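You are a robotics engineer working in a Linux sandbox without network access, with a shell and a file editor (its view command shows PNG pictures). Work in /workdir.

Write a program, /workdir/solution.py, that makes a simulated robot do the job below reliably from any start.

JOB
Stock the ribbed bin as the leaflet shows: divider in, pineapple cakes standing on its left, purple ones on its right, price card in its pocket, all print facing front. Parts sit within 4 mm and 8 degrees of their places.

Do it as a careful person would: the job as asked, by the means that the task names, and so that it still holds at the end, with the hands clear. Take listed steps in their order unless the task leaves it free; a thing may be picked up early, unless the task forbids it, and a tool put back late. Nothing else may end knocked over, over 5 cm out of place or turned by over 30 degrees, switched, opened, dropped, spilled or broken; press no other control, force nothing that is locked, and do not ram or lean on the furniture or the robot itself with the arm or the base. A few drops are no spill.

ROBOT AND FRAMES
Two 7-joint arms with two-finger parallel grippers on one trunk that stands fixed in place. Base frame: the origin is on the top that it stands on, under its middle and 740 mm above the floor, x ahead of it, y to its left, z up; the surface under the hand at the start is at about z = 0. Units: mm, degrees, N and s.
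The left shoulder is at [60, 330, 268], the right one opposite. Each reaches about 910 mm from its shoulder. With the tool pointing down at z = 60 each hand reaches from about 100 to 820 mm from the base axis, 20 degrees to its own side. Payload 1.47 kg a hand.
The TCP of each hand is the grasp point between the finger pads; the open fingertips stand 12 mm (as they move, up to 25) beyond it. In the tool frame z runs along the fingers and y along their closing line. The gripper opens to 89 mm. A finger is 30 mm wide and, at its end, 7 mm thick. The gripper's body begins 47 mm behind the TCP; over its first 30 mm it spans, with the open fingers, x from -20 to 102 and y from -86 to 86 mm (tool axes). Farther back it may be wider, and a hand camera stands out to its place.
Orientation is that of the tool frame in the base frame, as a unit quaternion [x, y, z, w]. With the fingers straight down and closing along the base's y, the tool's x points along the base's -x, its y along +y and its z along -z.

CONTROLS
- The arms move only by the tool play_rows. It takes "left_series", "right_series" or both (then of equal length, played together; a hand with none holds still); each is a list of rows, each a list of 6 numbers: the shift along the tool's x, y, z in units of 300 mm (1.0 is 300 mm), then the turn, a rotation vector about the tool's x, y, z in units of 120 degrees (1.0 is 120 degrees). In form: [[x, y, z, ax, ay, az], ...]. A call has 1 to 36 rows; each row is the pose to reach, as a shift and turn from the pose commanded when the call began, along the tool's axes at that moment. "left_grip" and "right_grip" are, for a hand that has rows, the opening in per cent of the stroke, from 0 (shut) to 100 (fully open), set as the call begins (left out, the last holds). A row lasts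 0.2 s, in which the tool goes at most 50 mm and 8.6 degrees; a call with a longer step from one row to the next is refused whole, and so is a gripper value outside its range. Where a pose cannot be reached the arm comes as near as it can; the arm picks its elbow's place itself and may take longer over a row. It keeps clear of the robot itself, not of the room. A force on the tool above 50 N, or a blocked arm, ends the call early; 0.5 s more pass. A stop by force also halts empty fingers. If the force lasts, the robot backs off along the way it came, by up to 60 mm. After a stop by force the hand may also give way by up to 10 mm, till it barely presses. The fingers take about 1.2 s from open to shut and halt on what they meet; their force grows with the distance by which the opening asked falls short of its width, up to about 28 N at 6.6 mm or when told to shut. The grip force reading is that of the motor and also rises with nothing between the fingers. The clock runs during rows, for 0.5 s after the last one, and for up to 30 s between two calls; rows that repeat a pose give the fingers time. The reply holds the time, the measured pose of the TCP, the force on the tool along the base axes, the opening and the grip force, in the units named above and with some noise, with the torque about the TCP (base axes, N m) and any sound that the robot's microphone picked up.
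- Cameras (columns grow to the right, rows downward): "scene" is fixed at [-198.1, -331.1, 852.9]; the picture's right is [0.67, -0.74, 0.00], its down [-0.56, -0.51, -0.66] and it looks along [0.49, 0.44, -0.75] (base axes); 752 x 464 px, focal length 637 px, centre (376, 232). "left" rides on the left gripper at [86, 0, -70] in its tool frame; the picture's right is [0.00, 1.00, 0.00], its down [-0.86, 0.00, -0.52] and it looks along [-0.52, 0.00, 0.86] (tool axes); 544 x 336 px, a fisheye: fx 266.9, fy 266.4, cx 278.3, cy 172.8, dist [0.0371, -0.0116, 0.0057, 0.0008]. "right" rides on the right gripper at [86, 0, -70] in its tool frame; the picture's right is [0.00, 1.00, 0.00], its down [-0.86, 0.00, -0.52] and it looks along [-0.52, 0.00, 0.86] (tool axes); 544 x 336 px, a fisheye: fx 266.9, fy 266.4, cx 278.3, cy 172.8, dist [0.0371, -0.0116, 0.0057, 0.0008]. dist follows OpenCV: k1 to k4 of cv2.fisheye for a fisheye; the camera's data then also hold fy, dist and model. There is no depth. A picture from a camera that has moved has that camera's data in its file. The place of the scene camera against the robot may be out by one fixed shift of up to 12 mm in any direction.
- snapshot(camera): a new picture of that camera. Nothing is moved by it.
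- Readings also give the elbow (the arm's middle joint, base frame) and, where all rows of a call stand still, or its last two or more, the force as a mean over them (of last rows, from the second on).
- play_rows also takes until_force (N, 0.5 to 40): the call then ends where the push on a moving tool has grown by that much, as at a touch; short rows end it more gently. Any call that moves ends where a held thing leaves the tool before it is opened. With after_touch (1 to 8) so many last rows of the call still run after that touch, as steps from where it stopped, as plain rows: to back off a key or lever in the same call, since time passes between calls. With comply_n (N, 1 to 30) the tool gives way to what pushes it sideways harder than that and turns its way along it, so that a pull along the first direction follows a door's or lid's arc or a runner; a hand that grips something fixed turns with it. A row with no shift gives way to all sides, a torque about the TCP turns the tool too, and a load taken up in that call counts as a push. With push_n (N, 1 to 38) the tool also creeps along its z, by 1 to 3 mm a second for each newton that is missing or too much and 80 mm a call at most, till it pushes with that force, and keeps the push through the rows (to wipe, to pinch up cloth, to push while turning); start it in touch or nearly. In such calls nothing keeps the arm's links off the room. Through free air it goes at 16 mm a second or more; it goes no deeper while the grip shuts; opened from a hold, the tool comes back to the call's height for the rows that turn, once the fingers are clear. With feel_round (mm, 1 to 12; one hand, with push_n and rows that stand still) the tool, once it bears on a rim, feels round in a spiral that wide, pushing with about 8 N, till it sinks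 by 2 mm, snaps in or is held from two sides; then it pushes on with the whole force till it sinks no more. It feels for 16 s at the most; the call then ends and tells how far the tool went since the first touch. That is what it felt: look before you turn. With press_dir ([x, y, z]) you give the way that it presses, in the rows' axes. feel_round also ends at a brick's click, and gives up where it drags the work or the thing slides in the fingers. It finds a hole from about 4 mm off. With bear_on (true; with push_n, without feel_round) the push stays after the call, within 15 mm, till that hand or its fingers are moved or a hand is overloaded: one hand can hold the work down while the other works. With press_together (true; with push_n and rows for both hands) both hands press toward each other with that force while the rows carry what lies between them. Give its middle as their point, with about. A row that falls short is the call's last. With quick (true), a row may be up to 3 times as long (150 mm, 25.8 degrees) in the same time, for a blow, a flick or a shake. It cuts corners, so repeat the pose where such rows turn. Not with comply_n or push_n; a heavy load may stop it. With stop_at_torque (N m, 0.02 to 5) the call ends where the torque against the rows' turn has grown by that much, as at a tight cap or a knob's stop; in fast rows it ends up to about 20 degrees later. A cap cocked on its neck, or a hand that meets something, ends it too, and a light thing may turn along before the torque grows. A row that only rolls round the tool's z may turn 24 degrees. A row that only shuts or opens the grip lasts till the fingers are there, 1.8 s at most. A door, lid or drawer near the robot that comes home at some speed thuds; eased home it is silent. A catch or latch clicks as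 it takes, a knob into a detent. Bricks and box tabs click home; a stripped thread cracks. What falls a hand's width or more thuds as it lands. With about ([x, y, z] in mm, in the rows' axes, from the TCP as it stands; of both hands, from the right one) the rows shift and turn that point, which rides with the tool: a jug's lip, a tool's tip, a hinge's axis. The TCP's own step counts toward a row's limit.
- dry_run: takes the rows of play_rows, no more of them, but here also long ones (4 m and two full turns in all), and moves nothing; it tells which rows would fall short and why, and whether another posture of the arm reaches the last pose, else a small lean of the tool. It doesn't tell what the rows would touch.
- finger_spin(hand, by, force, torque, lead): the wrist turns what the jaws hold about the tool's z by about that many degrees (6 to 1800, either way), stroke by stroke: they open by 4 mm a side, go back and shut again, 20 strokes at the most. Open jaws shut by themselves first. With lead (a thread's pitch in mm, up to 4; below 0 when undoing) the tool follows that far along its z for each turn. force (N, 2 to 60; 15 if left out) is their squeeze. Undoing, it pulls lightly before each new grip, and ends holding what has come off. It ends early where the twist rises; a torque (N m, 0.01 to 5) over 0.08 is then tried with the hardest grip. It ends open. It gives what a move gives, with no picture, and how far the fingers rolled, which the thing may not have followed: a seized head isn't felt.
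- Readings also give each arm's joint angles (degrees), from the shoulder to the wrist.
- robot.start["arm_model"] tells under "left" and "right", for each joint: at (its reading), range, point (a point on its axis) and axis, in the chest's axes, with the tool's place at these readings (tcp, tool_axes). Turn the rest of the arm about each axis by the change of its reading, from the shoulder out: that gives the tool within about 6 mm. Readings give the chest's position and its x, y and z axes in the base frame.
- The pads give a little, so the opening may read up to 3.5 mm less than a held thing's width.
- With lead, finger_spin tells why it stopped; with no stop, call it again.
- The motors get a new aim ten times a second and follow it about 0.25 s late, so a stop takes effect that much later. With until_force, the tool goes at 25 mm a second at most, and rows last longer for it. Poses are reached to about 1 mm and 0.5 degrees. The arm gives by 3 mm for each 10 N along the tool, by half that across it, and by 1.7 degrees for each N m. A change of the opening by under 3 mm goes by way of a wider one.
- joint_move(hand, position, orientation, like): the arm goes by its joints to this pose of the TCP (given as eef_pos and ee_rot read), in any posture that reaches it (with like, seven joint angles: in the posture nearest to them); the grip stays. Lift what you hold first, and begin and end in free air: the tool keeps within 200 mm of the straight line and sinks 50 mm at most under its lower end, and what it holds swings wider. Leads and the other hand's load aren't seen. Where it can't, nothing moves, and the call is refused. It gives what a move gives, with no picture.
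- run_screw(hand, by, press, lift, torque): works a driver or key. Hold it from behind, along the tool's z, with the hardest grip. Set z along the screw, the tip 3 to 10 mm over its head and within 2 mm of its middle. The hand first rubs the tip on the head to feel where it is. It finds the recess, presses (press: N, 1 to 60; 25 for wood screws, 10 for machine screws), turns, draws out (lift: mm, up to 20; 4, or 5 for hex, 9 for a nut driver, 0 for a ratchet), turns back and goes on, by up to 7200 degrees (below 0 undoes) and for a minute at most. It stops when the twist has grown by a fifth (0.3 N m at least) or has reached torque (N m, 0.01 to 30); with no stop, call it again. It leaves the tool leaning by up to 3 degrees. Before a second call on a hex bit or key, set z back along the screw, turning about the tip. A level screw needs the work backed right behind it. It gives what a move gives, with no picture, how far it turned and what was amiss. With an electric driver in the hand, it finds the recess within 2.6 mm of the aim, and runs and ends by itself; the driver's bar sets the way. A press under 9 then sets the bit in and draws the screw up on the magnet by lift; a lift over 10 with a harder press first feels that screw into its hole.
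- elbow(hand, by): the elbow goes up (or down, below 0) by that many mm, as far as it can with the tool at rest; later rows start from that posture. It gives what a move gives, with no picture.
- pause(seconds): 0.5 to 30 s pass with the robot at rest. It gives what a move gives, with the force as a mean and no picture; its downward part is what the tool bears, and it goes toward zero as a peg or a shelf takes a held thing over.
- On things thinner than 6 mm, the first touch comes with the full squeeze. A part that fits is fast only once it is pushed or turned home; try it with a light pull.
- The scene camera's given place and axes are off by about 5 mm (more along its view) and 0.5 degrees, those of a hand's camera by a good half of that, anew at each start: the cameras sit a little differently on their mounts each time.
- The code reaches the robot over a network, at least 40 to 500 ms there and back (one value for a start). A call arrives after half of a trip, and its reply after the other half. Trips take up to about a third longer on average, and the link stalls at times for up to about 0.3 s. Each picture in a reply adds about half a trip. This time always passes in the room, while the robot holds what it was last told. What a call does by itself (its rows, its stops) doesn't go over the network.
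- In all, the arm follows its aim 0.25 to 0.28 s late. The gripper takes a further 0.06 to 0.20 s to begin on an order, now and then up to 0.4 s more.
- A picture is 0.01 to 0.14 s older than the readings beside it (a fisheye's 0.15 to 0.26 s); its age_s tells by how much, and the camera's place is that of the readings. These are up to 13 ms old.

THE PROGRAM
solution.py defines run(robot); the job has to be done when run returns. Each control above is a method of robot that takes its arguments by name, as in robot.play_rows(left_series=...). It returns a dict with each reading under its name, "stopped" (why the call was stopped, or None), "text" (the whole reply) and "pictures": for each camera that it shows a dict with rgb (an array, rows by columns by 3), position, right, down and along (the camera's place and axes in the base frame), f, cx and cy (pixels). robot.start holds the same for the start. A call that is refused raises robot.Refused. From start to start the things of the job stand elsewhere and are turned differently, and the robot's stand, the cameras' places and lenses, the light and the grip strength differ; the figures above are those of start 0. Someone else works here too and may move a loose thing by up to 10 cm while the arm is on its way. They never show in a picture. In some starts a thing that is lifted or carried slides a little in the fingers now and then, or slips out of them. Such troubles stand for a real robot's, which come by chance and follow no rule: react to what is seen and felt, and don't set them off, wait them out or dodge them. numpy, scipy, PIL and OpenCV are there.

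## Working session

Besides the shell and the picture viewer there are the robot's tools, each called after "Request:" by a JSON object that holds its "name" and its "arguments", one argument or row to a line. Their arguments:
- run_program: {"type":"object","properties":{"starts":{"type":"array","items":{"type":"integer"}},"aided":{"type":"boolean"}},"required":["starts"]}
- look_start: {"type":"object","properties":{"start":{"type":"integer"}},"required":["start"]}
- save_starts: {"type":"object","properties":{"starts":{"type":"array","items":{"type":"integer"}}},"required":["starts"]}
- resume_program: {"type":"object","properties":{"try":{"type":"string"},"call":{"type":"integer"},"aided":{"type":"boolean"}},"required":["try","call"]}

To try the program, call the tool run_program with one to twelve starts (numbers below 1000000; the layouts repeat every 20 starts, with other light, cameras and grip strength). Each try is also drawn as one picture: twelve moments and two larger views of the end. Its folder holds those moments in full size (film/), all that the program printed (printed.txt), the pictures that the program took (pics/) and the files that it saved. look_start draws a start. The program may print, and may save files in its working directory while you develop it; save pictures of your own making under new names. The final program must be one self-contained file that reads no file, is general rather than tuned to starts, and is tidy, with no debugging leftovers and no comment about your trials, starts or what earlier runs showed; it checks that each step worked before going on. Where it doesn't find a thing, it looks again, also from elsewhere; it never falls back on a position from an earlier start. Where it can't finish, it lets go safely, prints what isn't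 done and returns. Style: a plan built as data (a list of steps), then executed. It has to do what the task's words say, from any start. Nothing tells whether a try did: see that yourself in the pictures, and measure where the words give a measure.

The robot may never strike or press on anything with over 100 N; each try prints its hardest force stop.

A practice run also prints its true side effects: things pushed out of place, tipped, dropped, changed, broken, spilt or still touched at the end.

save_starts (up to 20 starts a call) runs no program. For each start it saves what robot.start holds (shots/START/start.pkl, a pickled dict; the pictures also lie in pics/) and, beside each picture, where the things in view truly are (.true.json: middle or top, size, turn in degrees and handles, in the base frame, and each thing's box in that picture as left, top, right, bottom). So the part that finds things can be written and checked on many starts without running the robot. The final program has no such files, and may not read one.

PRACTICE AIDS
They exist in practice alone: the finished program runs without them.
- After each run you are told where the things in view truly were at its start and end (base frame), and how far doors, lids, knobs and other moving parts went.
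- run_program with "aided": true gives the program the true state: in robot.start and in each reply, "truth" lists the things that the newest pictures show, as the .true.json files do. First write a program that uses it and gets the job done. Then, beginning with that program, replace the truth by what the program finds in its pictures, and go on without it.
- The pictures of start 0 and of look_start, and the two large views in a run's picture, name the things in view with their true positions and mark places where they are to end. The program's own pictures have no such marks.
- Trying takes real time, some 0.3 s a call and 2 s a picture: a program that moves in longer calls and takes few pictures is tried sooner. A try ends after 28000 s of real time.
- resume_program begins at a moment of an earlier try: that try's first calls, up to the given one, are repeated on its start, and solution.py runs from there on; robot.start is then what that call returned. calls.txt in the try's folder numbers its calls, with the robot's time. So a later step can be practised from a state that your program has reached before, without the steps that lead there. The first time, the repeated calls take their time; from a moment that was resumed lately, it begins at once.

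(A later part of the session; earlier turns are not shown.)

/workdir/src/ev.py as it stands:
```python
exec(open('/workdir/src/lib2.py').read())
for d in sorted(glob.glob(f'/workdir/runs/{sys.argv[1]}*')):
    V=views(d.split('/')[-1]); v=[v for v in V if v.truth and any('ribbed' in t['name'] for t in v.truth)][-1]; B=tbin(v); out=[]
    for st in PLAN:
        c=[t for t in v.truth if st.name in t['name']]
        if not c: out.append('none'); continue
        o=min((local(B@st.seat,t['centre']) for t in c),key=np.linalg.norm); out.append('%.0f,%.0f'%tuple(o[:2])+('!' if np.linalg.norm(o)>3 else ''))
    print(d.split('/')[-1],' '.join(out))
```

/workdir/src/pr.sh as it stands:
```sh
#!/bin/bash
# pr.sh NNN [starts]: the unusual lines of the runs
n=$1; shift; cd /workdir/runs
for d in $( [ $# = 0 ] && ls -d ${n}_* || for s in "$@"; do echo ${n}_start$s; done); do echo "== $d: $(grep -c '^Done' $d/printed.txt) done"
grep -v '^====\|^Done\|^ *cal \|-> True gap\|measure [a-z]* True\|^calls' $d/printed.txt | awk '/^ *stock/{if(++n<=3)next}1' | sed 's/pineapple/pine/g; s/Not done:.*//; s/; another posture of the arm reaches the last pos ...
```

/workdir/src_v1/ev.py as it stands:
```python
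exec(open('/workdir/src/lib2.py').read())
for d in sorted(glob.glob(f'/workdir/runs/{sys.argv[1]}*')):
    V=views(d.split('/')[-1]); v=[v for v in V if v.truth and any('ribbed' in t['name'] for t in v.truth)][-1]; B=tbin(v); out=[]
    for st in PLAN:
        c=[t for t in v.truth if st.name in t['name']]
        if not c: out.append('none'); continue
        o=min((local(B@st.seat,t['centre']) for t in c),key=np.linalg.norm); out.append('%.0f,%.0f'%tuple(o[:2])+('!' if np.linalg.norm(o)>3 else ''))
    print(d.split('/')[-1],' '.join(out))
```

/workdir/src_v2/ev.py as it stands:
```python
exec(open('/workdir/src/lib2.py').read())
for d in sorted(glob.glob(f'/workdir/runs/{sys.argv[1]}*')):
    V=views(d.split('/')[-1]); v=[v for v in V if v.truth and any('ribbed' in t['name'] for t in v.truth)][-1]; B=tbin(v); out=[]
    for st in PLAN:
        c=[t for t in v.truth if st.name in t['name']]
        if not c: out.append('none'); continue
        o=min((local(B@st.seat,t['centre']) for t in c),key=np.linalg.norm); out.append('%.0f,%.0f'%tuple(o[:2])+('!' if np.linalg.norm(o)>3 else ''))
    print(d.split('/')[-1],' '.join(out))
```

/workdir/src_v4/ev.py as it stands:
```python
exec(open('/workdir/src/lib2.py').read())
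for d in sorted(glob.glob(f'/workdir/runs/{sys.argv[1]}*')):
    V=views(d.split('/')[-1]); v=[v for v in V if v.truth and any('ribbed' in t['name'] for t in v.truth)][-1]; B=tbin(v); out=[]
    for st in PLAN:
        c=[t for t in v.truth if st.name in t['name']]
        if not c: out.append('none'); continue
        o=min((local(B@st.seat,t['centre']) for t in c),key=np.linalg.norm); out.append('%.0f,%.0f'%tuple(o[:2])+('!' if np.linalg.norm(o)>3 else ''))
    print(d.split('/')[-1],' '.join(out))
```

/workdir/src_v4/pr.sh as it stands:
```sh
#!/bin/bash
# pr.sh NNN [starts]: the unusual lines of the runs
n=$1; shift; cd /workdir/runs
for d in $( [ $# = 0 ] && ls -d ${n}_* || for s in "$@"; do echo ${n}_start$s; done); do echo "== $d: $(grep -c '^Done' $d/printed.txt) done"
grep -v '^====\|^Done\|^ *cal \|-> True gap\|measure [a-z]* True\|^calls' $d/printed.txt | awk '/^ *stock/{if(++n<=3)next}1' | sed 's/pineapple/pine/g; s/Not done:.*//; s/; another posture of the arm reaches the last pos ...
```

Request:
{"name": "run_program", "arguments": {
  "starts": [700,701,702,703,704,705,706,707,708,709],
  "aided": true
}}

```text
start 700: the program ran to its end; ended at 516 s after 308 calls; force stops 0; side effects: none; picture: runs/032_start700/film.png
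truly, at the start (base frame, mm): ribbed cake bin middle [261.0, 111.0, 53.0], turned -99.0 degrees; bin divider middle [285.0, 426.0, 52.0], turned -90.0 degrees; sleeved price card middle [285.0, -245.0, 37.0], turned -180.0 degrees; purple yam cake pack middle [197.0, 325.0, 45.0], turned -90.0 degrees; pineapple cake pack middle [241.0, 325.0, 45.0], turned -90.0 degrees; pineapple cake pack middle [285.0, 325.0, 45.0], turned 90.0 degrees; purple yam cake pack middle [329.0, 325.0, 45.0], turned -90.0 degrees; pineapple cake pack middle [373.0, 325.0, 45.0], turned -90.0 degrees; purple yam cake pack middle [197.0, -145.0, 45.0], turned 90.0 degrees; pineapple cake pack middle [241.0, -145.0, 45.0], turned -90.0 degrees; purple yam cake pack middle [285.0, -145.0, 45.0], turned -90.0 degrees; pineapple cake pack middle [329.0, -145.0, 45.0], turned -90.0 degrees; purple yam cake pack middle [373.0, -145.0, 45.0], turned -90.0 degrees; cake display leaflet middle [526.0, 90.0, 133.0], turned -90.0 degrees; brown cake tray middle [285.0, 360.0, 23.0], turned -90.0 degrees; blue cake tray middle [285.0, -180.0, 23.0], turned -90.0 degrees
truly, at the end (base frame, mm): ribbed cake bin middle [266.0, 111.0, 53.0], turned -99.0 degrees; bin divider middle [270.0, 111.0, 48.0], turned -99.0 degrees; sleeved price card middle [137.0, 132.0, 65.0], turned -99.0 degrees; purple yam cake pack middle [355.0, 45.0, 41.0], turned -99.0 degrees; pineapple cake pack middle [284.0, 162.0, 41.0], turned -99.0 degrees; pineapple cake pack middle [196.0, 179.0, 41.0], turned -99.0 degrees; purple yam cake pack middle [178.0, 71.0, 41.0], turned -99.0 degrees; pineapple cake pack middle [240.0, 168.0, 41.0], turned -99.0 degrees; purple yam cake pack middle [224.0, 66.0, 41.0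], turned -99.0 degrees; pineapple cake pack middle [371.0, 149.0, 41.0], turned -99.0 degrees; purple yam cake pack middle [311.0, 52.0, 41.0], turned -99.0 degrees; pineapple cake pack middle [327.0, 155.0, 41.0], turned -99.0 degrees; purple yam cake pack middle [267.0, 57.0, 41.0], turned -99.0 degrees; brown cake tray middle [285.0, 360.0, 23.0], turned -90.0 degrees; blue cake tray middle [285.0, -180.0, 23.0], turned -90.0 degrees
4.0|1.7) pi(44,54.0|2.1) pu(0,-55.5|2.7) ca(-139,-1.0|1.7) pi(-44,54.0|1.7) pu(-88,-54.0|1.9) pi(-88,55.8|1.7) pi(0,54.0|2.5) pu(88,-55.5|2.2) di(-4,0.0|0.0)
Done: price card in its pocket
calls 309

start 701: the program ran to its end; ended at 508 s after 298 calls; force stops 0; side effects: none; picture: runs/032_start701/film.png
truly, at the start (base frame, mm): ribbed cake bin middle [356.0, 127.0, 53.0], turned -95.0 degrees; bin divider middle [382.0, 504.0, 52.0], turned -93.0 degrees; sleeved price card middle [385.0, -195.0, 37.0], turned -180.0 degrees; purple yam cake pack middle [289.0, 407.0, 45.0], turned -93.0 degrees; pineapple cake pack middle [333.0, 405.0, 45.0], turned -93.0 degrees; pineapple cake pack middle [377.0, 403.0, 45.0], turned 87.0 degrees; purple yam cake pack middle [421.0, 401.0, 45.0], turned -93.0 degrees; pineapple cake pack middle [465.0, 399.0, 45.0], turned -93.0 degrees; purple yam cake pack middle [297.0, -95.0, 45.0], turned 90.0 degrees; pineapple cake pack middle [341.0, -95.0, 45.0], turned -90.0 degrees; purple yam cake pack middle [385.0, -95.0, 45.0], turned -90.0 degrees; pineapple cake pack middle [429.0, -95.0, 45.0], turned -90.0 degrees; purple yam cake pack middle [473.0, -95.0, 45.0], turned -90.0 degrees; brown cake tray middle [379.0, 438.0, 23.0], turned -93.0 degrees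; cake display leaflet middle [626.0, 140.0, 133.0], turned -90.0 degrees; blue cake tray middle [385.0, -130.0, 23.0], turned -90.0 degrees
truly, at the end (base frame, mm): ribbed cake bin middle [362.0, 127.0, 53.0], turned -95.0 degrees; bin divider middle [366.0, 127.0, 48.0], turned -95.0 degrees; sleeved price card middle [231.0, 138.0, 65.0], turned -95.0 degrees; purple yam cake pack middle [323.0, 76.0, 41.0], turned -95.0 degrees; pineapple cake pack middle [332.0, 182.0, 41.0], turned -95.0 degrees; pineapple cake pack middle [376.0, 179.0, 41.0], turned -95.0 degrees; purple yam cake pack middle [277.0, 81.0, 41.0], turned -95.0 degrees; pineapple cake pack middle [286.0, 187.0, 41.0], turned -95.0 degrees; purple yam cake pack middle [411.0, 71.0, 41.0], turned -95.0 degrees; pineapple cake pack middle [464.0, 172.0, 41.0], turned -95.0 degrees; purple yam cake pack middle [364.0, 74.0, 41.0], turned -95.0 degrees; pineapple cake pack middle [420.0, 176.0, 41.0], turned -95.0 degrees; purple yam cake pack middle [455.0, 66.0, 41.0], turned -95.0 degrees; brown cake tray middle [378.0, 438.0, 23.0], turned -93.0 degrees; blue cake tray middle [385.0, -129.0, 23.0], turned -90.0 degrees
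.0|3.3) pi(-44,54.0|2.2) pu(-44,-54.0|2.0) di(-4,0.0|0.0) pu(44,-54.0|2.1) pi(88,54.0|1.9) pu(0,-54.0|3.0) pi(44,54.0|2.7) pu(88,-54.0|2.1) ca(-139,-1.5|1.4)
Done: price card in its pocket
calls 299

start 702: the program ran to its end; ended at 670 s after 354 calls; force stops 0; side effects: none; picture: runs/032_start702/film.png
truly, at the start (base frame, mm): ribbed cake bin middle [359.0, 5.0, 53.0], turned -84.0 degrees; bin divider middle [377.0, 317.0, 52.0], turned -90.0 degrees; sleeved price card middle [385.0, -345.0, 37.0], turned -180.0 degrees; purple yam cake pack middle [289.0, 216.0, 45.0], turned -90.0 degrees; pineapple cake pack middle [333.0, 216.0, 45.0], turned -90.0 degrees; pineapple cake pack middle [377.0, 216.0, 45.0], turned 90.0 degrees; purple yam cake pack middle [421.0, 216.0, 45.0], turned -90.0 degrees; pineapple cake pack middle [465.0, 215.0, 45.0], turned -90.0 degrees; purple yam cake pack middle [297.0, -245.0, 45.0], turned 90.0 degrees; pineapple cake pack middle [341.0, -245.0, 45.0], turned -90.0 degrees; purple yam cake pack middle [385.0, -245.0, 45.0], turned -90.0 degrees; pineapple cake pack middle [429.0, -245.0, 45.0], turned -90.0 degrees; purple yam cake pack middle [473.0, -245.0, 45.0], turned -90.0 degrees; cake display leaflet middle [626.0, -10.0, 133.0], turned -90.0 degrees; blue cake tray middle [385.0, -280.0, 23.0], turned -90.0 degrees; brown cake tray middle [377.0, 251.0, 23.0], turned -90.0 degrees
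truly, at the end (base frame, mm): ribbed cake bin middle [363.0, 5.0, 53.0], turned -84.0 degrees; bin divider middle [368.0, 5.0, 48.0], turned -84.0 degrees; sleeved price card middle [232.0, -9.0, 65.0], turned -84.0 degrees; purple yam cake pack middle [422.0, -44.0, 41.0], turned -84.0 degrees; pineapple cake pack middle [411.0, 63.0, 41.0], turned -84.0 degrees; pineapple cake pack middle [367.0, 58.0, 41.0], turned -84.0 degrees; purple yam cake pack middle [466.0, -38.0, 41.0], turned -84.0 degrees; pineapple cake pack middle [454.0, 68.0, 41.0], turned -84.0 degrees; purple yam cake pack middle [335.0, -53.0, 41.0], turned -84.0 degrees; pineapple cake pack middle [280.0, 50.0, 41.0], turned -84.0 degrees; purple yam cake pack middle [379.0, -49.0, 41.0], turned -84.0 degrees; pineapple cake pack middle [323.0, 56.0, 41.0], turned -84.0 degrees; purple yam cake pack middle [290.0, -58.0, 41.0], turned -84.0 degrees; blue cake tray middle [385.0, -278.0, 23.0], turned -90.0 degrees; brown cake tray middle [376.0, 251.0, 23.0], turned -90.0 degrees
54.0|2.7) pi(-44,54.0|2.3) pu(-88,-54.0|1.9) ca(-139,0.0|1.8) pi(88,54.0|2.7) pu(88,-54.0|3.9) pi(44,54.0|1.7) di(-4,0.0|0.0) pi(0,52.5|3.4) pu(44,-54.0|1.5)
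Done: price card in its pocket
calls 355

start 703: the program ran to its end; ended at 546 s after 285 calls; force stops 0; side effects: none; picture: runs/032_start703/film.png
truly, at the start (base frame, mm): ribbed cake bin middle [317.0, 119.0, 53.0], turned -94.0 degrees; bin divider middle [335.0, 476.0, 52.0], turned -90.0 degrees; sleeved price card middle [335.0, -195.0, 37.0], turned -180.0 degrees; purple yam cake pack middle [247.0, 375.0, 45.0], turned -90.0 degrees; pineapple cake pack middle [291.0, 375.0, 45.0], turned -90.0 degrees; pineapple cake pack middle [335.0, 375.0, 45.0], turned 90.0 degrees; purple yam cake pack middle [379.0, 375.0, 45.0], turned -90.0 degrees; pineapple cake pack middle [423.0, 375.0, 45.0], turned -90.0 degrees; purple yam cake pack middle [247.0, -95.0, 45.0], turned 90.0 degrees; pineapple cake pack middle [291.0, -95.0, 45.0], turned -90.0 degrees; purple yam cake pack middle [335.0, -95.0, 45.0], turned -90.0 degrees; pineapple cake pack middle [379.0, -95.0, 45.0], turned -90.0 degrees; purple yam cake pack middle [423.0, -95.0, 45.0], turned -90.0 degrees; cake display leaflet middle [582.0, 125.0, 133.0], turned -90.0 degrees; brown cake tray middle [335.0, 410.0, 23.0], turned -90.0 degrees; blue cake tray middle [335.0, -130.0, 23.0], turned -90.0 degrees
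truly, at the end (base frame, mm): ribbed cake bin middle [323.0, 119.0, 53.0], turned -94.0 degrees; bin divider middle [327.0, 119.0, 48.0], turned -94.0 degrees; sleeved price card middle [192.0, 128.0, 65.0], turned -94.0 degrees; purple yam cake pack middle [285.0, 68.0, 41.0], turned -94.0 degrees; pineapple cake pack middle [293.0, 175.0, 41.0], turned -94.0 degrees; pineapple cake pack middle [336.0, 172.0, 41.0], turned -94.0 degrees; purple yam cake pack middle [241.0, 70.0, 41.0], turned -94.0 degrees; pineapple cake pack middle [247.0, 178.0, 41.0], turned -94.0 degrees; purple yam cake pack middle [329.0, 66.0, 41.0], turned -94.0 degrees; pineapple cake pack middle [379.0, 169.0, 41.0], turned -94.0 degrees; purple yam cake pack middle [416.0, 58.0, 41.0], turned -94.0 degrees; pineapple cake pack middle [423.0, 166.0, 41.0], turned -94.0 degrees; purple yam cake pack middle [373.0, 62.0, 41.0], turned -94.0 degrees; brown cake tray middle [335.0, 410.0, 23.0], turned -90.0 degrees; blue cake tray middle [335.0, -130.0, 23.0], turned -90.0 degrees
0|1.4) pi(88,54.0|2.4) pu(44,-54.0|1.4) ca(-139,-1.5|1.7) pi(-88,54.0|2.0) pu(-88,-54.0|2.0) pi(0,54.0|3.1) pi(-44,54.0|2.0) pu(-44,-54.0|1.5) di(-4,0.0|0.0)
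Done: price card in its pocket
calls 286

start 704: the program ran to its end; ended at 498 s after 291 calls; force stops 0; side effects: none; picture: runs/032_start704/film.png
truly, at the start (base frame, mm): ribbed cake bin middle [351.0, 138.0, 53.0], turned -99.0 degrees; bin divider middle [371.0, 493.0, 52.0], turned -87.0 degrees; sleeved price card middle [374.0, -194.0, 37.0], turned 179.0 degrees; purple yam cake pack middle [288.0, 388.0, 45.0], turned -87.0 degrees; pineapple cake pack middle [332.0, 390.0, 45.0], turned -87.0 degrees; pineapple cake pack middle [376.0, 392.0, 45.0], turned 93.0 degrees; purple yam cake pack middle [420.0, 395.0, 45.0], turned -87.0 degrees; pineapple cake pack middle [464.0, 397.0, 45.0], turned -87.0 degrees; purple yam cake pack middle [287.0, -93.0, 45.0], turned 89.0 degrees; pineapple cake pack middle [331.0, -94.0, 45.0], turned -91.0 degrees; purple yam cake pack middle [375.0, -94.0, 45.0], turned -91.0 degrees; pineapple cake pack middle [419.0, -95.0, 45.0], turned -91.0 degrees; purple yam cake pack middle [463.0, -95.0, 45.0], turned -91.0 degrees; brown cake tray middle [374.0, 427.0, 23.0], turned -87.0 degrees; cake display leaflet middle [626.0, 140.0, 133.0], turned -90.0 degrees; blue cake tray middle [375.0, -129.0, 23.0], turned -91.0 degrees
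truly, at the end (base frame, mm): ribbed cake bin middle [356.0, 137.0, 53.0], turned -99.0 degrees; bin divider middle [361.0, 136.0, 48.0], turned -99.0 degrees; sleeved price card middle [226.0, 157.0, 65.0], turned -99.0 degrees; purple yam cake pack middle [313.0, 90.0, 41.0], turned -99.0 degrees; pineapple cake pack middle [331.0, 196.0, 41.0], turned -99.0 degrees; pineapple cake pack middle [374.0, 188.0, 41.0], turned -99.0 degrees; purple yam cake pack middle [267.0, 97.0, 41.0], turned -99.0 degrees; pineapple cake pack middle [287.0, 203.0, 41.0], turned -99.0 degrees; purple yam cake pack middle [356.0, 82.0, 41.0], turned -99.0 degrees; pineapple cake pack middle [459.0, 174.0, 41.0], turned -99.0 degrees; purple yam cake pack middle [443.0, 67.0, 41.0], turned -99.0 degrees; pineapple cake pack middle [417.0, 181.0, 41.0], turned -99.0 degrees; purple yam cake pack middle [400.0, 76.0, 41.0], turned -99.0 degrees; brown cake tray middle [374.0, 427.0, 23.0], turned -87.0 degrees; blue cake tray middle [375.0, -129.0, 23.0], turned -91.0 degrees
0|1.7) pi(44,54.0|2.3) pu(44,-54.0|1.9) ca(-139,-0.5|1.7) pi(-88,54.0|2.2) pu(-88,-54.0|2.1) pi(0,54.0|3.0) pi(-44,54.0|1.8) pu(-44,-54.0|1.5) di(-4,0.0|0.0)
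Done: price card in its pocket
calls 292

start 705: the program ran to its end; ended at 535 s after 341 calls; force stops 0; side effects: none; picture: runs/032_start705/film.png
truly, at the start (base frame, mm): ribbed cake bin middle [284.0, 152.0, 53.0], turned -101.0 degrees; bin divider middle [335.0, 476.0, 52.0], turned -90.0 degrees; sleeved price card middle [335.0, -195.0, 37.0], turned -180.0 degrees; purple yam cake pack middle [247.0, 375.0, 45.0], turned -90.0 degrees; pineapple cake pack middle [291.0, 375.0, 45.0], turned -90.0 degrees; pineapple cake pack middle [335.0, 375.0, 45.0], turned 90.0 degrees; purple yam cake pack middle [379.0, 375.0, 45.0], turned -90.0 degrees; pineapple cake pack middle [423.0, 375.0, 45.0], turned -90.0 degrees; purple yam cake pack middle [247.0, -95.0, 45.0], turned 90.0 degrees; pineapple cake pack middle [291.0, -95.0, 45.0], turned -90.0 degrees; purple yam cake pack middle [335.0, -95.0, 45.0], turned -90.0 degrees; pineapple cake pack middle [379.0, -95.0, 45.0], turned -90.0 degrees; purple yam cake pack middle [423.0, -95.0, 45.0], turned -90.0 degrees; brown cake tray middle [335.0, 410.0, 23.0], turned -90.0 degrees; cake display leaflet middle [582.0, 154.0, 133.0], turned -91.0 degrees; blue cake tray middle [335.0, -130.0, 23.0], turned -90.0 degrees
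truly, at the end (base frame, mm): ribbed cake bin middle [288.0, 152.0, 53.0], turned -101.0 degrees; bin divider middle [294.0, 151.0, 48.0], turned -101.0 degrees; sleeved price card middle [160.0, 177.0, 65.0], turned -101.0 degrees; purple yam cake pack middle [245.0, 105.0, 41.0], turned -101.0 degrees; pineapple cake pack middle [220.0, 219.0, 41.0], turned -101.0 degrees; pineapple cake pack middle [265.0, 213.0, 41.0], turned -101.0 degrees; purple yam cake pack middle [201.0, 114.0, 41.0], turned -101.0 degrees; pineapple cake pack middle [308.0, 203.0, 41.0], turned -101.0 degrees; purple yam cake pack middle [288.0, 98.0, 41.0], turned -101.0 degrees; pineapple cake pack middle [394.0, 186.0, 41.0], turned -101.0 degrees; purple yam cake pack middle [374.0, 82.0, 41.0], turned -101.0 degrees; pineapple cake pack middle [351.0, 195.0, 41.0], turned -101.0 degrees; purple yam cake pack middle [331.0, 88.0, 41.0], turned -101.0 degrees; brown cake tray middle [335.0, 410.0, 23.0], turned -90.0 degrees; blue cake tray middle [335.0, -129.0, 23.0], turned -90.0 degrees
.0|1.6) pi(44,54.0|1.4) ca(-139,1.0|3.9) pi(0,54.0|1.4) pu(-88,-54.0|2.2) pi(-44,54.0|2.3) pi(-88,54.0|2.0) pu(-44,-54.0|2.0) di(-4,0.0|0.0) pu(44,-54.0|2.0)
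Done: price card in its pocket
calls 342

start 706: the program ran to its end; ended at 483 s after 294 calls; force stops 0; side effects: none; picture: runs/032_start706/film.png
truly, at the start (base frame, mm): ribbed cake bin middle [347.0, 150.0, 53.0], turned -82.0 degrees; bin divider middle [377.0, 486.0, 52.0], turned -90.0 degrees; sleeved price card middle [376.0, -190.0, 37.0], turned 178.0 degrees; purple yam cake pack middle [288.0, 385.0, 45.0], turned -90.0 degrees; pineapple cake pack middle [332.0, 385.0, 45.0], turned -90.0 degrees; pineapple cake pack middle [376.0, 385.0, 45.0], turned 90.0 degrees; purple yam cake pack middle [420.0, 385.0, 45.0], turned -90.0 degrees; pineapple cake pack middle [464.0, 385.0, 45.0], turned -90.0 degrees; purple yam cake pack middle [291.0, -87.0, 45.0], turned 88.0 degrees; pineapple cake pack middle [335.0, -89.0, 45.0], turned -92.0 degrees; purple yam cake pack middle [379.0, -90.0, 45.0], turned -92.0 degrees; pineapple cake pack middle [423.0, -91.0, 45.0], turned -92.0 degrees; purple yam cake pack middle [467.0, -93.0, 45.0], turned -92.0 degrees; brown cake tray middle [376.0, 420.0, 23.0], turned -90.0 degrees; blue cake tray middle [378.0, -125.0, 23.0], turned -92.0 degrees; cake display leaflet middle [634.0, 130.0, 133.0], turned -89.0 degrees
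truly, at the end (base frame, mm): ribbed cake bin middle [352.0, 150.0, 53.0], turned -82.0 degrees; bin divider middle [358.0, 151.0, 48.0], turned -82.0 degrees; sleeved price card middle [223.0, 131.0, 65.0], turned -82.0 degrees; purple yam cake pack middle [370.0, 97.0, 41.0], turned -82.0 degrees; pineapple cake pack middle [354.0, 205.0, 41.0], turned -82.0 degrees; pineapple cake pack middle [265.0, 191.0, 41.0], turned -81.0 degrees; purple yam cake pack middle [326.0, 90.0, 41.0], turned -82.0 degrees; pineapple cake pack middle [311.0, 198.0, 41.0], turned -82.0 degrees; purple yam cake pack middle [457.0, 109.0, 41.0], turned -82.0 degrees; pineapple cake pack middle [441.0, 216.0, 41.0], turned -82.0 degrees; purple yam cake pack middle [413.0, 105.0, 41.0], turned -82.0 degrees; pineapple cake pack middle [397.0, 212.0, 41.0], turned -82.0 degrees; purple yam cake pack middle [282.0, 86.0, 41.0], turned -82.0 degrees; brown cake tray middle [376.0, 420.0, 23.0], turned -90.0 degrees; blue cake tray middle [378.0, -125.0, 23.0], turned -92.0 degrees
.0|1.5) pi(44,54.0|2.0) pu(-88,-54.0|2.2) ca(-139,-1.0|1.6) pi(-44,54.0|2.3) pu(-44,-55.8|1.8) pi(-88,52.5|2.5) pi(0,54.0|2.5) pu(0,-54.0|2.4) di(-4,0.0|0.0)
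Done: price card in its pocket
calls 295

start 707: the program ran to its end; ended at 505 s after 319 calls; force stops 0; side effects: none; picture: runs/032_start707/film.png
truly, at the start (base frame, mm): ribbed cake bin middle [333.0, 115.0, 53.0], turned -99.0 degrees; bin divider middle [385.0, 426.0, 52.0], turned -90.0 degrees; sleeved price card middle [385.0, -245.0, 37.0], turned -180.0 degrees; purple yam cake pack middle [297.0, 325.0, 45.0], turned -90.0 degrees; pineapple cake pack middle [341.0, 325.0, 45.0], turned -90.0 degrees; pineapple cake pack middle [385.0, 325.0, 45.0], turned 90.0 degrees; purple yam cake pack middle [429.0, 325.0, 45.0], turned -90.0 degrees; pineapple cake pack middle [473.0, 325.0, 45.0], turned -90.0 degrees; purple yam cake pack middle [297.0, -145.0, 45.0], turned 90.0 degrees; pineapple cake pack middle [341.0, -145.0, 45.0], turned -90.0 degrees; purple yam cake pack middle [385.0, -145.0, 45.0], turned -90.0 degrees; pineapple cake pack middle [429.0, -145.0, 45.0], turned -90.0 degrees; purple yam cake pack middle [473.0, -145.0, 45.0], turned -90.0 degrees; cake display leaflet middle [631.0, 100.0, 133.0], turned -91.0 degrees; brown cake tray middle [385.0, 360.0, 23.0], turned -90.0 degrees; blue cake tray middle [385.0, -180.0, 23.0], turned -90.0 degrees
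truly, at the end (base frame, mm): ribbed cake bin middle [336.0, 114.0, 53.0], turned -99.0 degrees; bin divider middle [341.0, 113.0, 48.0], turned -99.0 degrees; sleeved price card middle [207.0, 134.0, 65.0], turned -99.0 degrees; purple yam cake pack middle [248.0, 72.0, 41.0], turned -99.0 degrees; pineapple cake pack middle [311.0, 174.0, 41.0], turned -99.0 degrees; pineapple cake pack middle [266.0, 179.0, 41.0], turned -99.0 degrees; purple yam cake pack middle [294.0, 66.0, 41.0], turned -99.0 degrees; pineapple cake pack middle [354.0, 166.0, 41.0], turned -99.0 degrees; purple yam cake pack middle [338.0, 59.0, 41.0], turned -99.0 degrees; pineapple cake pack middle [441.0, 153.0, 41.0], turned -99.0 degrees; purple yam cake pack middle [425.0, 46.0, 41.0], turned -99.0 degrees; pineapple cake pack middle [398.0, 160.0, 41.0], turned -99.0 degrees; purple yam cake pack middle [381.0, 51.0, 41.0], turned -99.0 degrees; brown cake tray middle [385.0, 360.0, 23.0], turned -90.0 degrees; blue cake tray middle [385.0, -179.0, 23.0], turned -90.0 degrees
0|1.3) pi(44,55.8|2.0) pu(44,-55.5|1.5) ca(-139,-1.0|1.6) pi(0,54.0|2.5) pu(-44,-54.0|2.8) pi(-44,54.0|1.8) pu(-88,-54.0|3.0) di(-4,0.0|0.0) pi(-88,54.0|2.6)
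Done: price card in its pocket
calls 320

start 708: the program ran to its end; ended at 558 s after 324 calls; force stops 0; side effects: none; picture: runs/032_start708/film.png
truly, at the start (base frame, mm): ribbed cake bin middle [331.0, 164.0, 53.0], turned -95.0 degrees; bin divider middle [370.0, 529.0, 52.0], turned -86.0 degrees; sleeved price card middle [385.0, -145.0, 37.0], turned -180.0 degrees; purple yam cake pack middle [289.0, 422.0, 45.0], turned -86.0 degrees; pineapple cake pack middle [332.0, 425.0, 45.0], turned -86.0 degrees; pineapple cake pack middle [376.0, 428.0, 45.0], turned 94.0 degrees; purple yam cake pack middle [420.0, 431.0, 45.0], turned -86.0 degrees; pineapple cake pack middle [464.0, 434.0, 45.0], turned -86.0 degrees; purple yam cake pack middle [297.0, -45.0, 45.0], turned 90.0 degrees; pineapple cake pack middle [341.0, -45.0, 45.0], turned -90.0 degrees; purple yam cake pack middle [385.0, -45.0, 45.0], turned -90.0 degrees; pineapple cake pack middle [429.0, -45.0, 45.0], turned -90.0 degrees; purple yam cake pack middle [473.0, -45.0, 45.0], turned -90.0 degrees; brown cake tray middle [374.0, 463.0, 23.0], turned -86.0 degrees; blue cake tray middle [385.0, -80.0, 23.0], turned -90.0 degrees; cake display leaflet middle [626.0, 190.0, 133.0], turned -90.0 degrees
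truly, at the end (base frame, mm): ribbed cake bin middle [339.0, 164.0, 53.0], turned -95.0 degrees; bin divider middle [343.0, 163.0, 48.0], turned -95.0 degrees; sleeved price card middle [209.0, 176.0, 65.0], turned -95.0 degrees; purple yam cake pack middle [299.0, 113.0, 41.0], turned -95.0 degrees; pineapple cake pack middle [265.0, 224.0, 41.0], turned -95.0 degrees; pineapple cake pack middle [309.0, 220.0, 41.0], turned -95.0 degrees; purple yam cake pack middle [343.0, 108.0, 41.0], turned -95.0 degrees; pineapple cake pack middle [353.0, 216.0, 41.0], turned -95.0 degrees; purple yam cake pack middle [431.0, 101.0, 41.0], turned -95.0 degrees; pineapple cake pack middle [397.0, 213.0, 41.0], turned -95.0 degrees; purple yam cake pack middle [387.0, 105.0, 41.0], turned -95.0 degrees; pineapple cake pack middle [441.0, 207.0, 41.0], turned -95.0 degrees; purple yam cake pack middle [255.0, 118.0, 41.0], turned -95.0 degrees; brown cake tray middle [374.0, 463.0, 23.0], turned -86.0 degrees
.0|1.8) pi(88,54.0|2.1) pu(-88,-54.0|2.3) ca(-139,-0.5|1.7) pi(0,54.0|3.7) pu(0,-54.0|3.2) pi(-44,54.0|4.2) pi(-88,54.0|2.9) pu(-44,-54.0|2.3) di(-4,0.0|0.0)
Done: price card in its pocket
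calls 325

start 709: the program ran to its end; ended at 482 s after 299 calls; force stops 0; side effects: none; picture: runs/032_start709/film.png
truly, at the start (base frame, mm): ribbed cake bin middle [294.0, 181.0, 53.0], turned -77.0 degrees; bin divider middle [323.0, 527.0, 52.0], turned -89.0 degrees; sleeved price card middle [335.0, -145.0, 37.0], turned -180.0 degrees; purple yam cake pack middle [237.0, 424.0, 45.0], turned -89.0 degrees; pineapple cake pack middle [281.0, 425.0, 45.0], turned -89.0 degrees; pineapple cake pack middle [325.0, 427.0, 45.0], turned 91.0 degrees; purple yam cake pack middle [369.0, 428.0, 45.0], turned -89.0 degrees; pineapple cake pack middle [413.0, 429.0, 45.0], turned -89.0 degrees; purple yam cake pack middle [247.0, -45.0, 45.0], turned 90.0 degrees; pineapple cake pack middle [291.0, -45.0, 45.0], turned -90.0 degrees; purple yam cake pack middle [335.0, -45.0, 45.0], turned -90.0 degrees; pineapple cake pack middle [379.0, -45.0, 45.0], turned -90.0 degrees; purple yam cake pack middle [423.0, -45.0, 45.0], turned -90.0 degrees; cake display leaflet middle [576.0, 190.0, 133.0], turned -90.0 degrees; brown cake tray middle [325.0, 462.0, 23.0], turned -89.0 degrees; blue cake tray middle [335.0, -80.0, 23.0], turned -90.0 degrees
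truly, at the end (base frame, mm): ribbed cake bin middle [299.0, 183.0, 53.0], turned -77.0 degrees; bin divider middle [303.0, 184.0, 48.0], turned -77.0 degrees; sleeved price card middle [172.0, 153.0, 65.0], turned -77.0 degrees; purple yam cake pack middle [364.0, 141.0, 41.0], turned -77.0 degrees; pineapple cake pack middle [296.0, 237.0, 41.0], turned -77.0 degrees; pineapple cake pack middle [381.0, 258.0, 41.0], turned -77.0 degrees; purple yam cake pack middle [320.0, 131.0, 41.0], turned -77.0 degrees; pineapple cake pack middle [253.0, 226.0, 41.0], turned -77.0 degrees; purple yam cake pack middle [407.0, 152.0, 41.0], turned -77.0 degrees; pineapple cake pack middle [339.0, 246.0, 41.0], turned -77.0 degrees; purple yam cake pack middle [278.0, 122.0, 41.0], turned -77.0 degrees; pineapple cake pack middle [208.0, 218.0, 41.0], turned -77.0 degrees; purple yam cake pack middle [234.0, 112.0, 41.0], turned -77.0 degrees; brown cake tray middle [324.0, 462.0, 23.0], turned -89.0 degrees
4.0|1.6) pi(-88,54.0|2.0) pu(-88,-54.0|1.9) ca(-139,-0.5|1.6) pi(-44,54.0|2.5) pu(0,-54.0|2.1) pi(88,54.0|2.5) pi(0,54.0|2.4) pu(44,-54.0|1.0) di(-4,0.0|0.0)
Done: price card in its pocket
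calls 300
```

```bash
cd /workdir/src; W=170 ./pr.sh 032; python ev.py 032
```

```text
== 032_start700: 12 done
 #153 pick.can_reach left: row 1 (row 1: the arm would meet the robot's body; short by 96.0 mm and 80.0 degrees +ap)
 #295 place.lower.feel t=493 at [133.9, 110.1, 92.1] STOP  []
 stock bin [274.4, 110.1, 0.0, -9.0]: pu(-44,-54.0|1.8) pi(88,55.5|1.5) pu(44,-54.0|1.7) pi(44,54.0|2.1) pu(0,-55.5|2.7) ca(-139,-1.0|1.7) pi(-44,54.0|1.7) pu(-88,-54.0|1
 
== 032_start701: 12 done
 #3 look_from.travel t=8 at [436.1, -20.1, 366.7] STOP stopped (right hand): the arm was blocked; the commanded pose is now t []
 #125 pick.can_reach left: row 1 (row 1: the arm would meet the robot's body; short by 77.0 mm and 55.0 degrees +ap)
 #285 place.lower.feel t=490 at [229.6, 114.6, 92.5] STOP  []
 stock bin [369.5, 126.7, 0.0, -4.9]: pi(-88,54.0|2.2) pu(-88,-54.0|2.0) pi(0,54.0|3.3) pi(-44,54.0|2.2) pu(-44,-54.0|2.0) di(-4,0.0|0.0) pu(44,-54.0|2.1) pi(88,54.0|1.9)
 
== 032_start702: 12 done
 #114 place.bring.rise.move t=212 at [379.7, 217.0, 162.6] STOP stopped in row 7 (left hand): the held thing left the tool; the comman []
 The pine slipped out of the fingers.
 sight 4 views [376, 216, 48] n[-1.0, 0.03, 0.0] top[0.0, -0.0, 1.0] score 2087
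 slotted in brown tray
 stock brown tray [376.5, 251.3, 0.0, 179.7]: pu'(-44,35.0|2.0) pu'(88,35.0|1.4) pi(0,35.0|1.8)
 #203 place.bring.rise.move t=388 at [288.1, 216.5, 175.3] STOP stopped in row 8 (left hand): the held thing left the tool; the comman []
 The purple slipped out of the fingers.
 sight 4 views [285, 214, 45] n[1.0, -0.01, 0.0] top[-0.0, -0.01, 1.0] score 1155
 slotted in brown tray
 stock brown tray [376.3, 251.4, 0.0, 179.6]: pu'(-44,35.0|3.0) pu'(88,35.0|0.7)
 #283 pick.can_reach right: row 1 (row 1: the arm would meet the robot's body; short by 95.0 mm and 73.0 degrees +ap)
 stock bin [371.2, 6.1, 0.0, 6.1]: pu(-44,-54.0|1.9) pi(-88,54.0|1.9) pu(0,-54.0|2.7) pi(-44,54.0|2.3) pu(-88,-54.0|1.9) ca(-139,0.0|1.8) pi(88,54.0|2.7) pu(88,-54.0|3.9)
 
== 032_start703: 12 done
 #114 pick.can_reach left: row 1 (row 1: the arm would meet the robot's body; short by 79.0 mm and 60.0 degrees +ap)
 stock bin [331.4, 118.5, 0.0, -4.2]: pu(0,-54.0|2.0) pi(44,54.0|1.9) pu(88,-54.0|1.4) pi(88,54.0|2.4) pu(44,-54.0|1.4) ca(-139,-1.5|1.7) pi(-88,54.0|2.0) pu(-88,-54.0|2.
 
== 032_start704: 12 done
 #114 pick.can_reach left: row 1 (row 1: the arm would meet the robot's body; short by 70.0 mm and 50.0 degrees +ap)
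 stock bin [364.0, 134.8, 0.0, -9.1]: pu(0,-54.0|2.6) pi(88,54.0|2.2) pu(88,-54.0|1.7) pi(44,54.0|2.3) pu(44,-54.0|1.9) ca(-139,-0.5|1.7) pi(-88,54.0|2.2) pu(-88,-54.0|2.
 
== 032_start705: 12 done
 #129 pick.can_reach left: row 1 (row 1: the arm would meet the robot's body; short by 66.0 mm and 53.0 degrees +ap)
 #192 place.bring.rise.move t=300 at [422.9, -94.3, 186.9] STOP stopped in row 8 (right hand): the held thing left the tool; the comma []
 The purple slipped out of the fingers.
 sight 4 views [423, -92, 46] n[1.0, -0.01, -0.04] top[0.04, -0.0, 1.0] score 1783
 slotted in blue tray
 stock blue tray [334.5, -129.8, 0.0, -0.1]: pu'(-88,35.0|2.3) ca(0,-65.0|2.2) pu(88,35.0|1.1)
 #220 place.bring.rise.move t=342 at [423.2, -91.0, 168.6] STOP stopped in row 7 (right hand): the held thing left the tool; the comma []
 The purple slipped out of the fingers.
 sight 4 views [420, -90, 46] n[1.0, -0.02, -0.01] top[0.01, -0.02, 1.0] score 1801
 slotted in blue tray
 stock blue tray [334.4, -129.8, 0.0, -0.1]: pu'(-88,35.0|3.4) ca(0,-65.0|3.3) pu(88,35.0|1.1)
 #328 place.lower.feel t=517 at [156.3, 155.7, 100.2] STOP stopped in row 2 (left hand): it sank and bears again, or is held from []
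 stock bin [296.2, 150.5, 0.0, -10.9]: pu(0,-54.0|5.0) pi(88,54.0|0.6) pu(88,-54.0|1.6) pi(44,54.0|1.4) ca(-139,1.0|3.9) pi(0,54.0|1.4) pu(-88,-54.0|2.2) pi(-44,54.0|2.3)
 
== 032_start706: 12 done
 stock bin [361.2, 150.4, 0.0, 8.4]: pu(88,-55.8|1.5) pi(88,52.5|1.7) pu(44,-54.0|1.5) pi(44,54.0|2.0) pu(-88,-54.0|2.2) ca(-139,-1.0|1.6) pi(-44,54.0|2.3) pu(-44,-55.8|1
 
== 032_start707: 12 done
 #153 pick.can_reach left: row 1 (row 1: the arm would meet the robot's body; short by 68.0 mm and 53.0 degrees +ap)
 #160 place.bring.rise.move t=247 at [385.6, 325.3, 163.2] STOP stopped in row 7 (left hand): the held thing left the tool; the comman []
 The pine slipped out of the fingers.
 sight 4 views [385, 326, 48] n[-1.0, -0.01, 0.03] top[0.03, 0.0, 1.0] score 2220
 slotted in brown tray
 stock brown tray [385.2, 360.1, 0.0, 179.8]: pu'(-44,35.0|2.0) pu'(88,35.0|2.1) pi(0,35.0|1.5)
 #184 pick.can_reach left: row 1 (row 1: the arm would meet the robot's body; short by 68.0 mm and 53.0 degrees +ap)
 stock bin [345.1, 112.4, 0.0, -9.3]: pu(0,-54.0|2.4) pi(88,55.5|1.4) pu(88,-54.0|1.3) pi(44,55.8|2.0) pu(44,-55.5|1.5) ca(-139,-1.0|1.6) pi(0,54.0|2.5) pu(-44,-54.0|2.8)
 
== 032_start708: 12 done
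 The divider did not go in and is put back.
 stock bin [343.0, 163.7, 0.0, -5.4]: 
 stock bin [347.0, 163.1, 0.0, -5.5]: di(-4,0.0|0.0)
 #171 pick.can_reach left: row 1 (row 1: the arm would meet the robot's body; short by 76.0 mm and 53.0 degrees +ap)
 stock bin [346.9, 162.2, 0.0, -5.3]: pu(88,-54.0|1.5) pi(44,54.0|1.9) pu(44,-54.0|1.8) pi(88,54.0|2.1) pu(-88,-54.0|2.3) ca(-139,-0.5|1.7) pi(0,54.0|3.7) pu(0,-54.0|3.2)
 
== 032_start709: 12 done
 #278 pick.can_reach right: row 1 (row 1: joint 1 at its end; short by 34.0 mm and 11.0 degrees +ap)
 stock bin [307.2, 185.0, 0.0, 13.2]: pu(88,-54.0|1.0) pi(44,54.0|1.7) pu(-44,-54.0|1.6) pi(-88,54.0|2.0) pu(-88,-54.0|1.9) ca(-139,-0.5|1.6) pi(-44,54.0|2.5) pu(0,-54.0|
 
032_start700 1,1 1,-0 1,-1 1,-1 1,-2 -0,2 2,3! 1,3! 1,1 1,3! -1,1 0,1
032_start701 0,1 1,-0 1,-0 1,-1 1,-2 -1,-1 1,1 1,2 -2,1 1,-0 -1,1 -1,-0
032_start702 -1,-0 1,-1 1,-1 1,-2 1,1 2,-1 1,0 1,-1 2,-1 2,-1 0,-1 -1,-0
032_start703 0,1 -0,-0 -0,-0 1,-0 2,-0 -0,-0 1,-0 1,1 1,2 1,0 1,-1 -1,-0
032_start704 -0,-1 -1,-1 1,-1 1,-1 2,0 1,0 0,-2 1,1 0,-0 0,1 -2,1 -1,-1
032_start705 0,-2 1,-0 1,0 1,-0 1,1 -0,-1 1,2 2,-1 2,1 2,-0 1,0 0,0
032_start706 0,-2 1,-1 1,1 1,0 2,-1 -1,-1 2,-1 2,1 2,-1 1,-2 1,0 0,-1
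032_start707 -0,-1 1,1 2,1 1,0 1,1 0,-1 2,1 2,-1 2,-0 2,0 -1,-1 0,-0
032_start708 -1,0 1,-2 1,-0 1,-1 1,-1 1,-1 1,-1 0,-1 0,-1 0,-0 -0,1 0,1
032_start709 0,0 0,1 1,-2 1,-1 0,-2 -1,1 2,-1 1,-2 0,-1 1,-1 0,-1 0,-1
```

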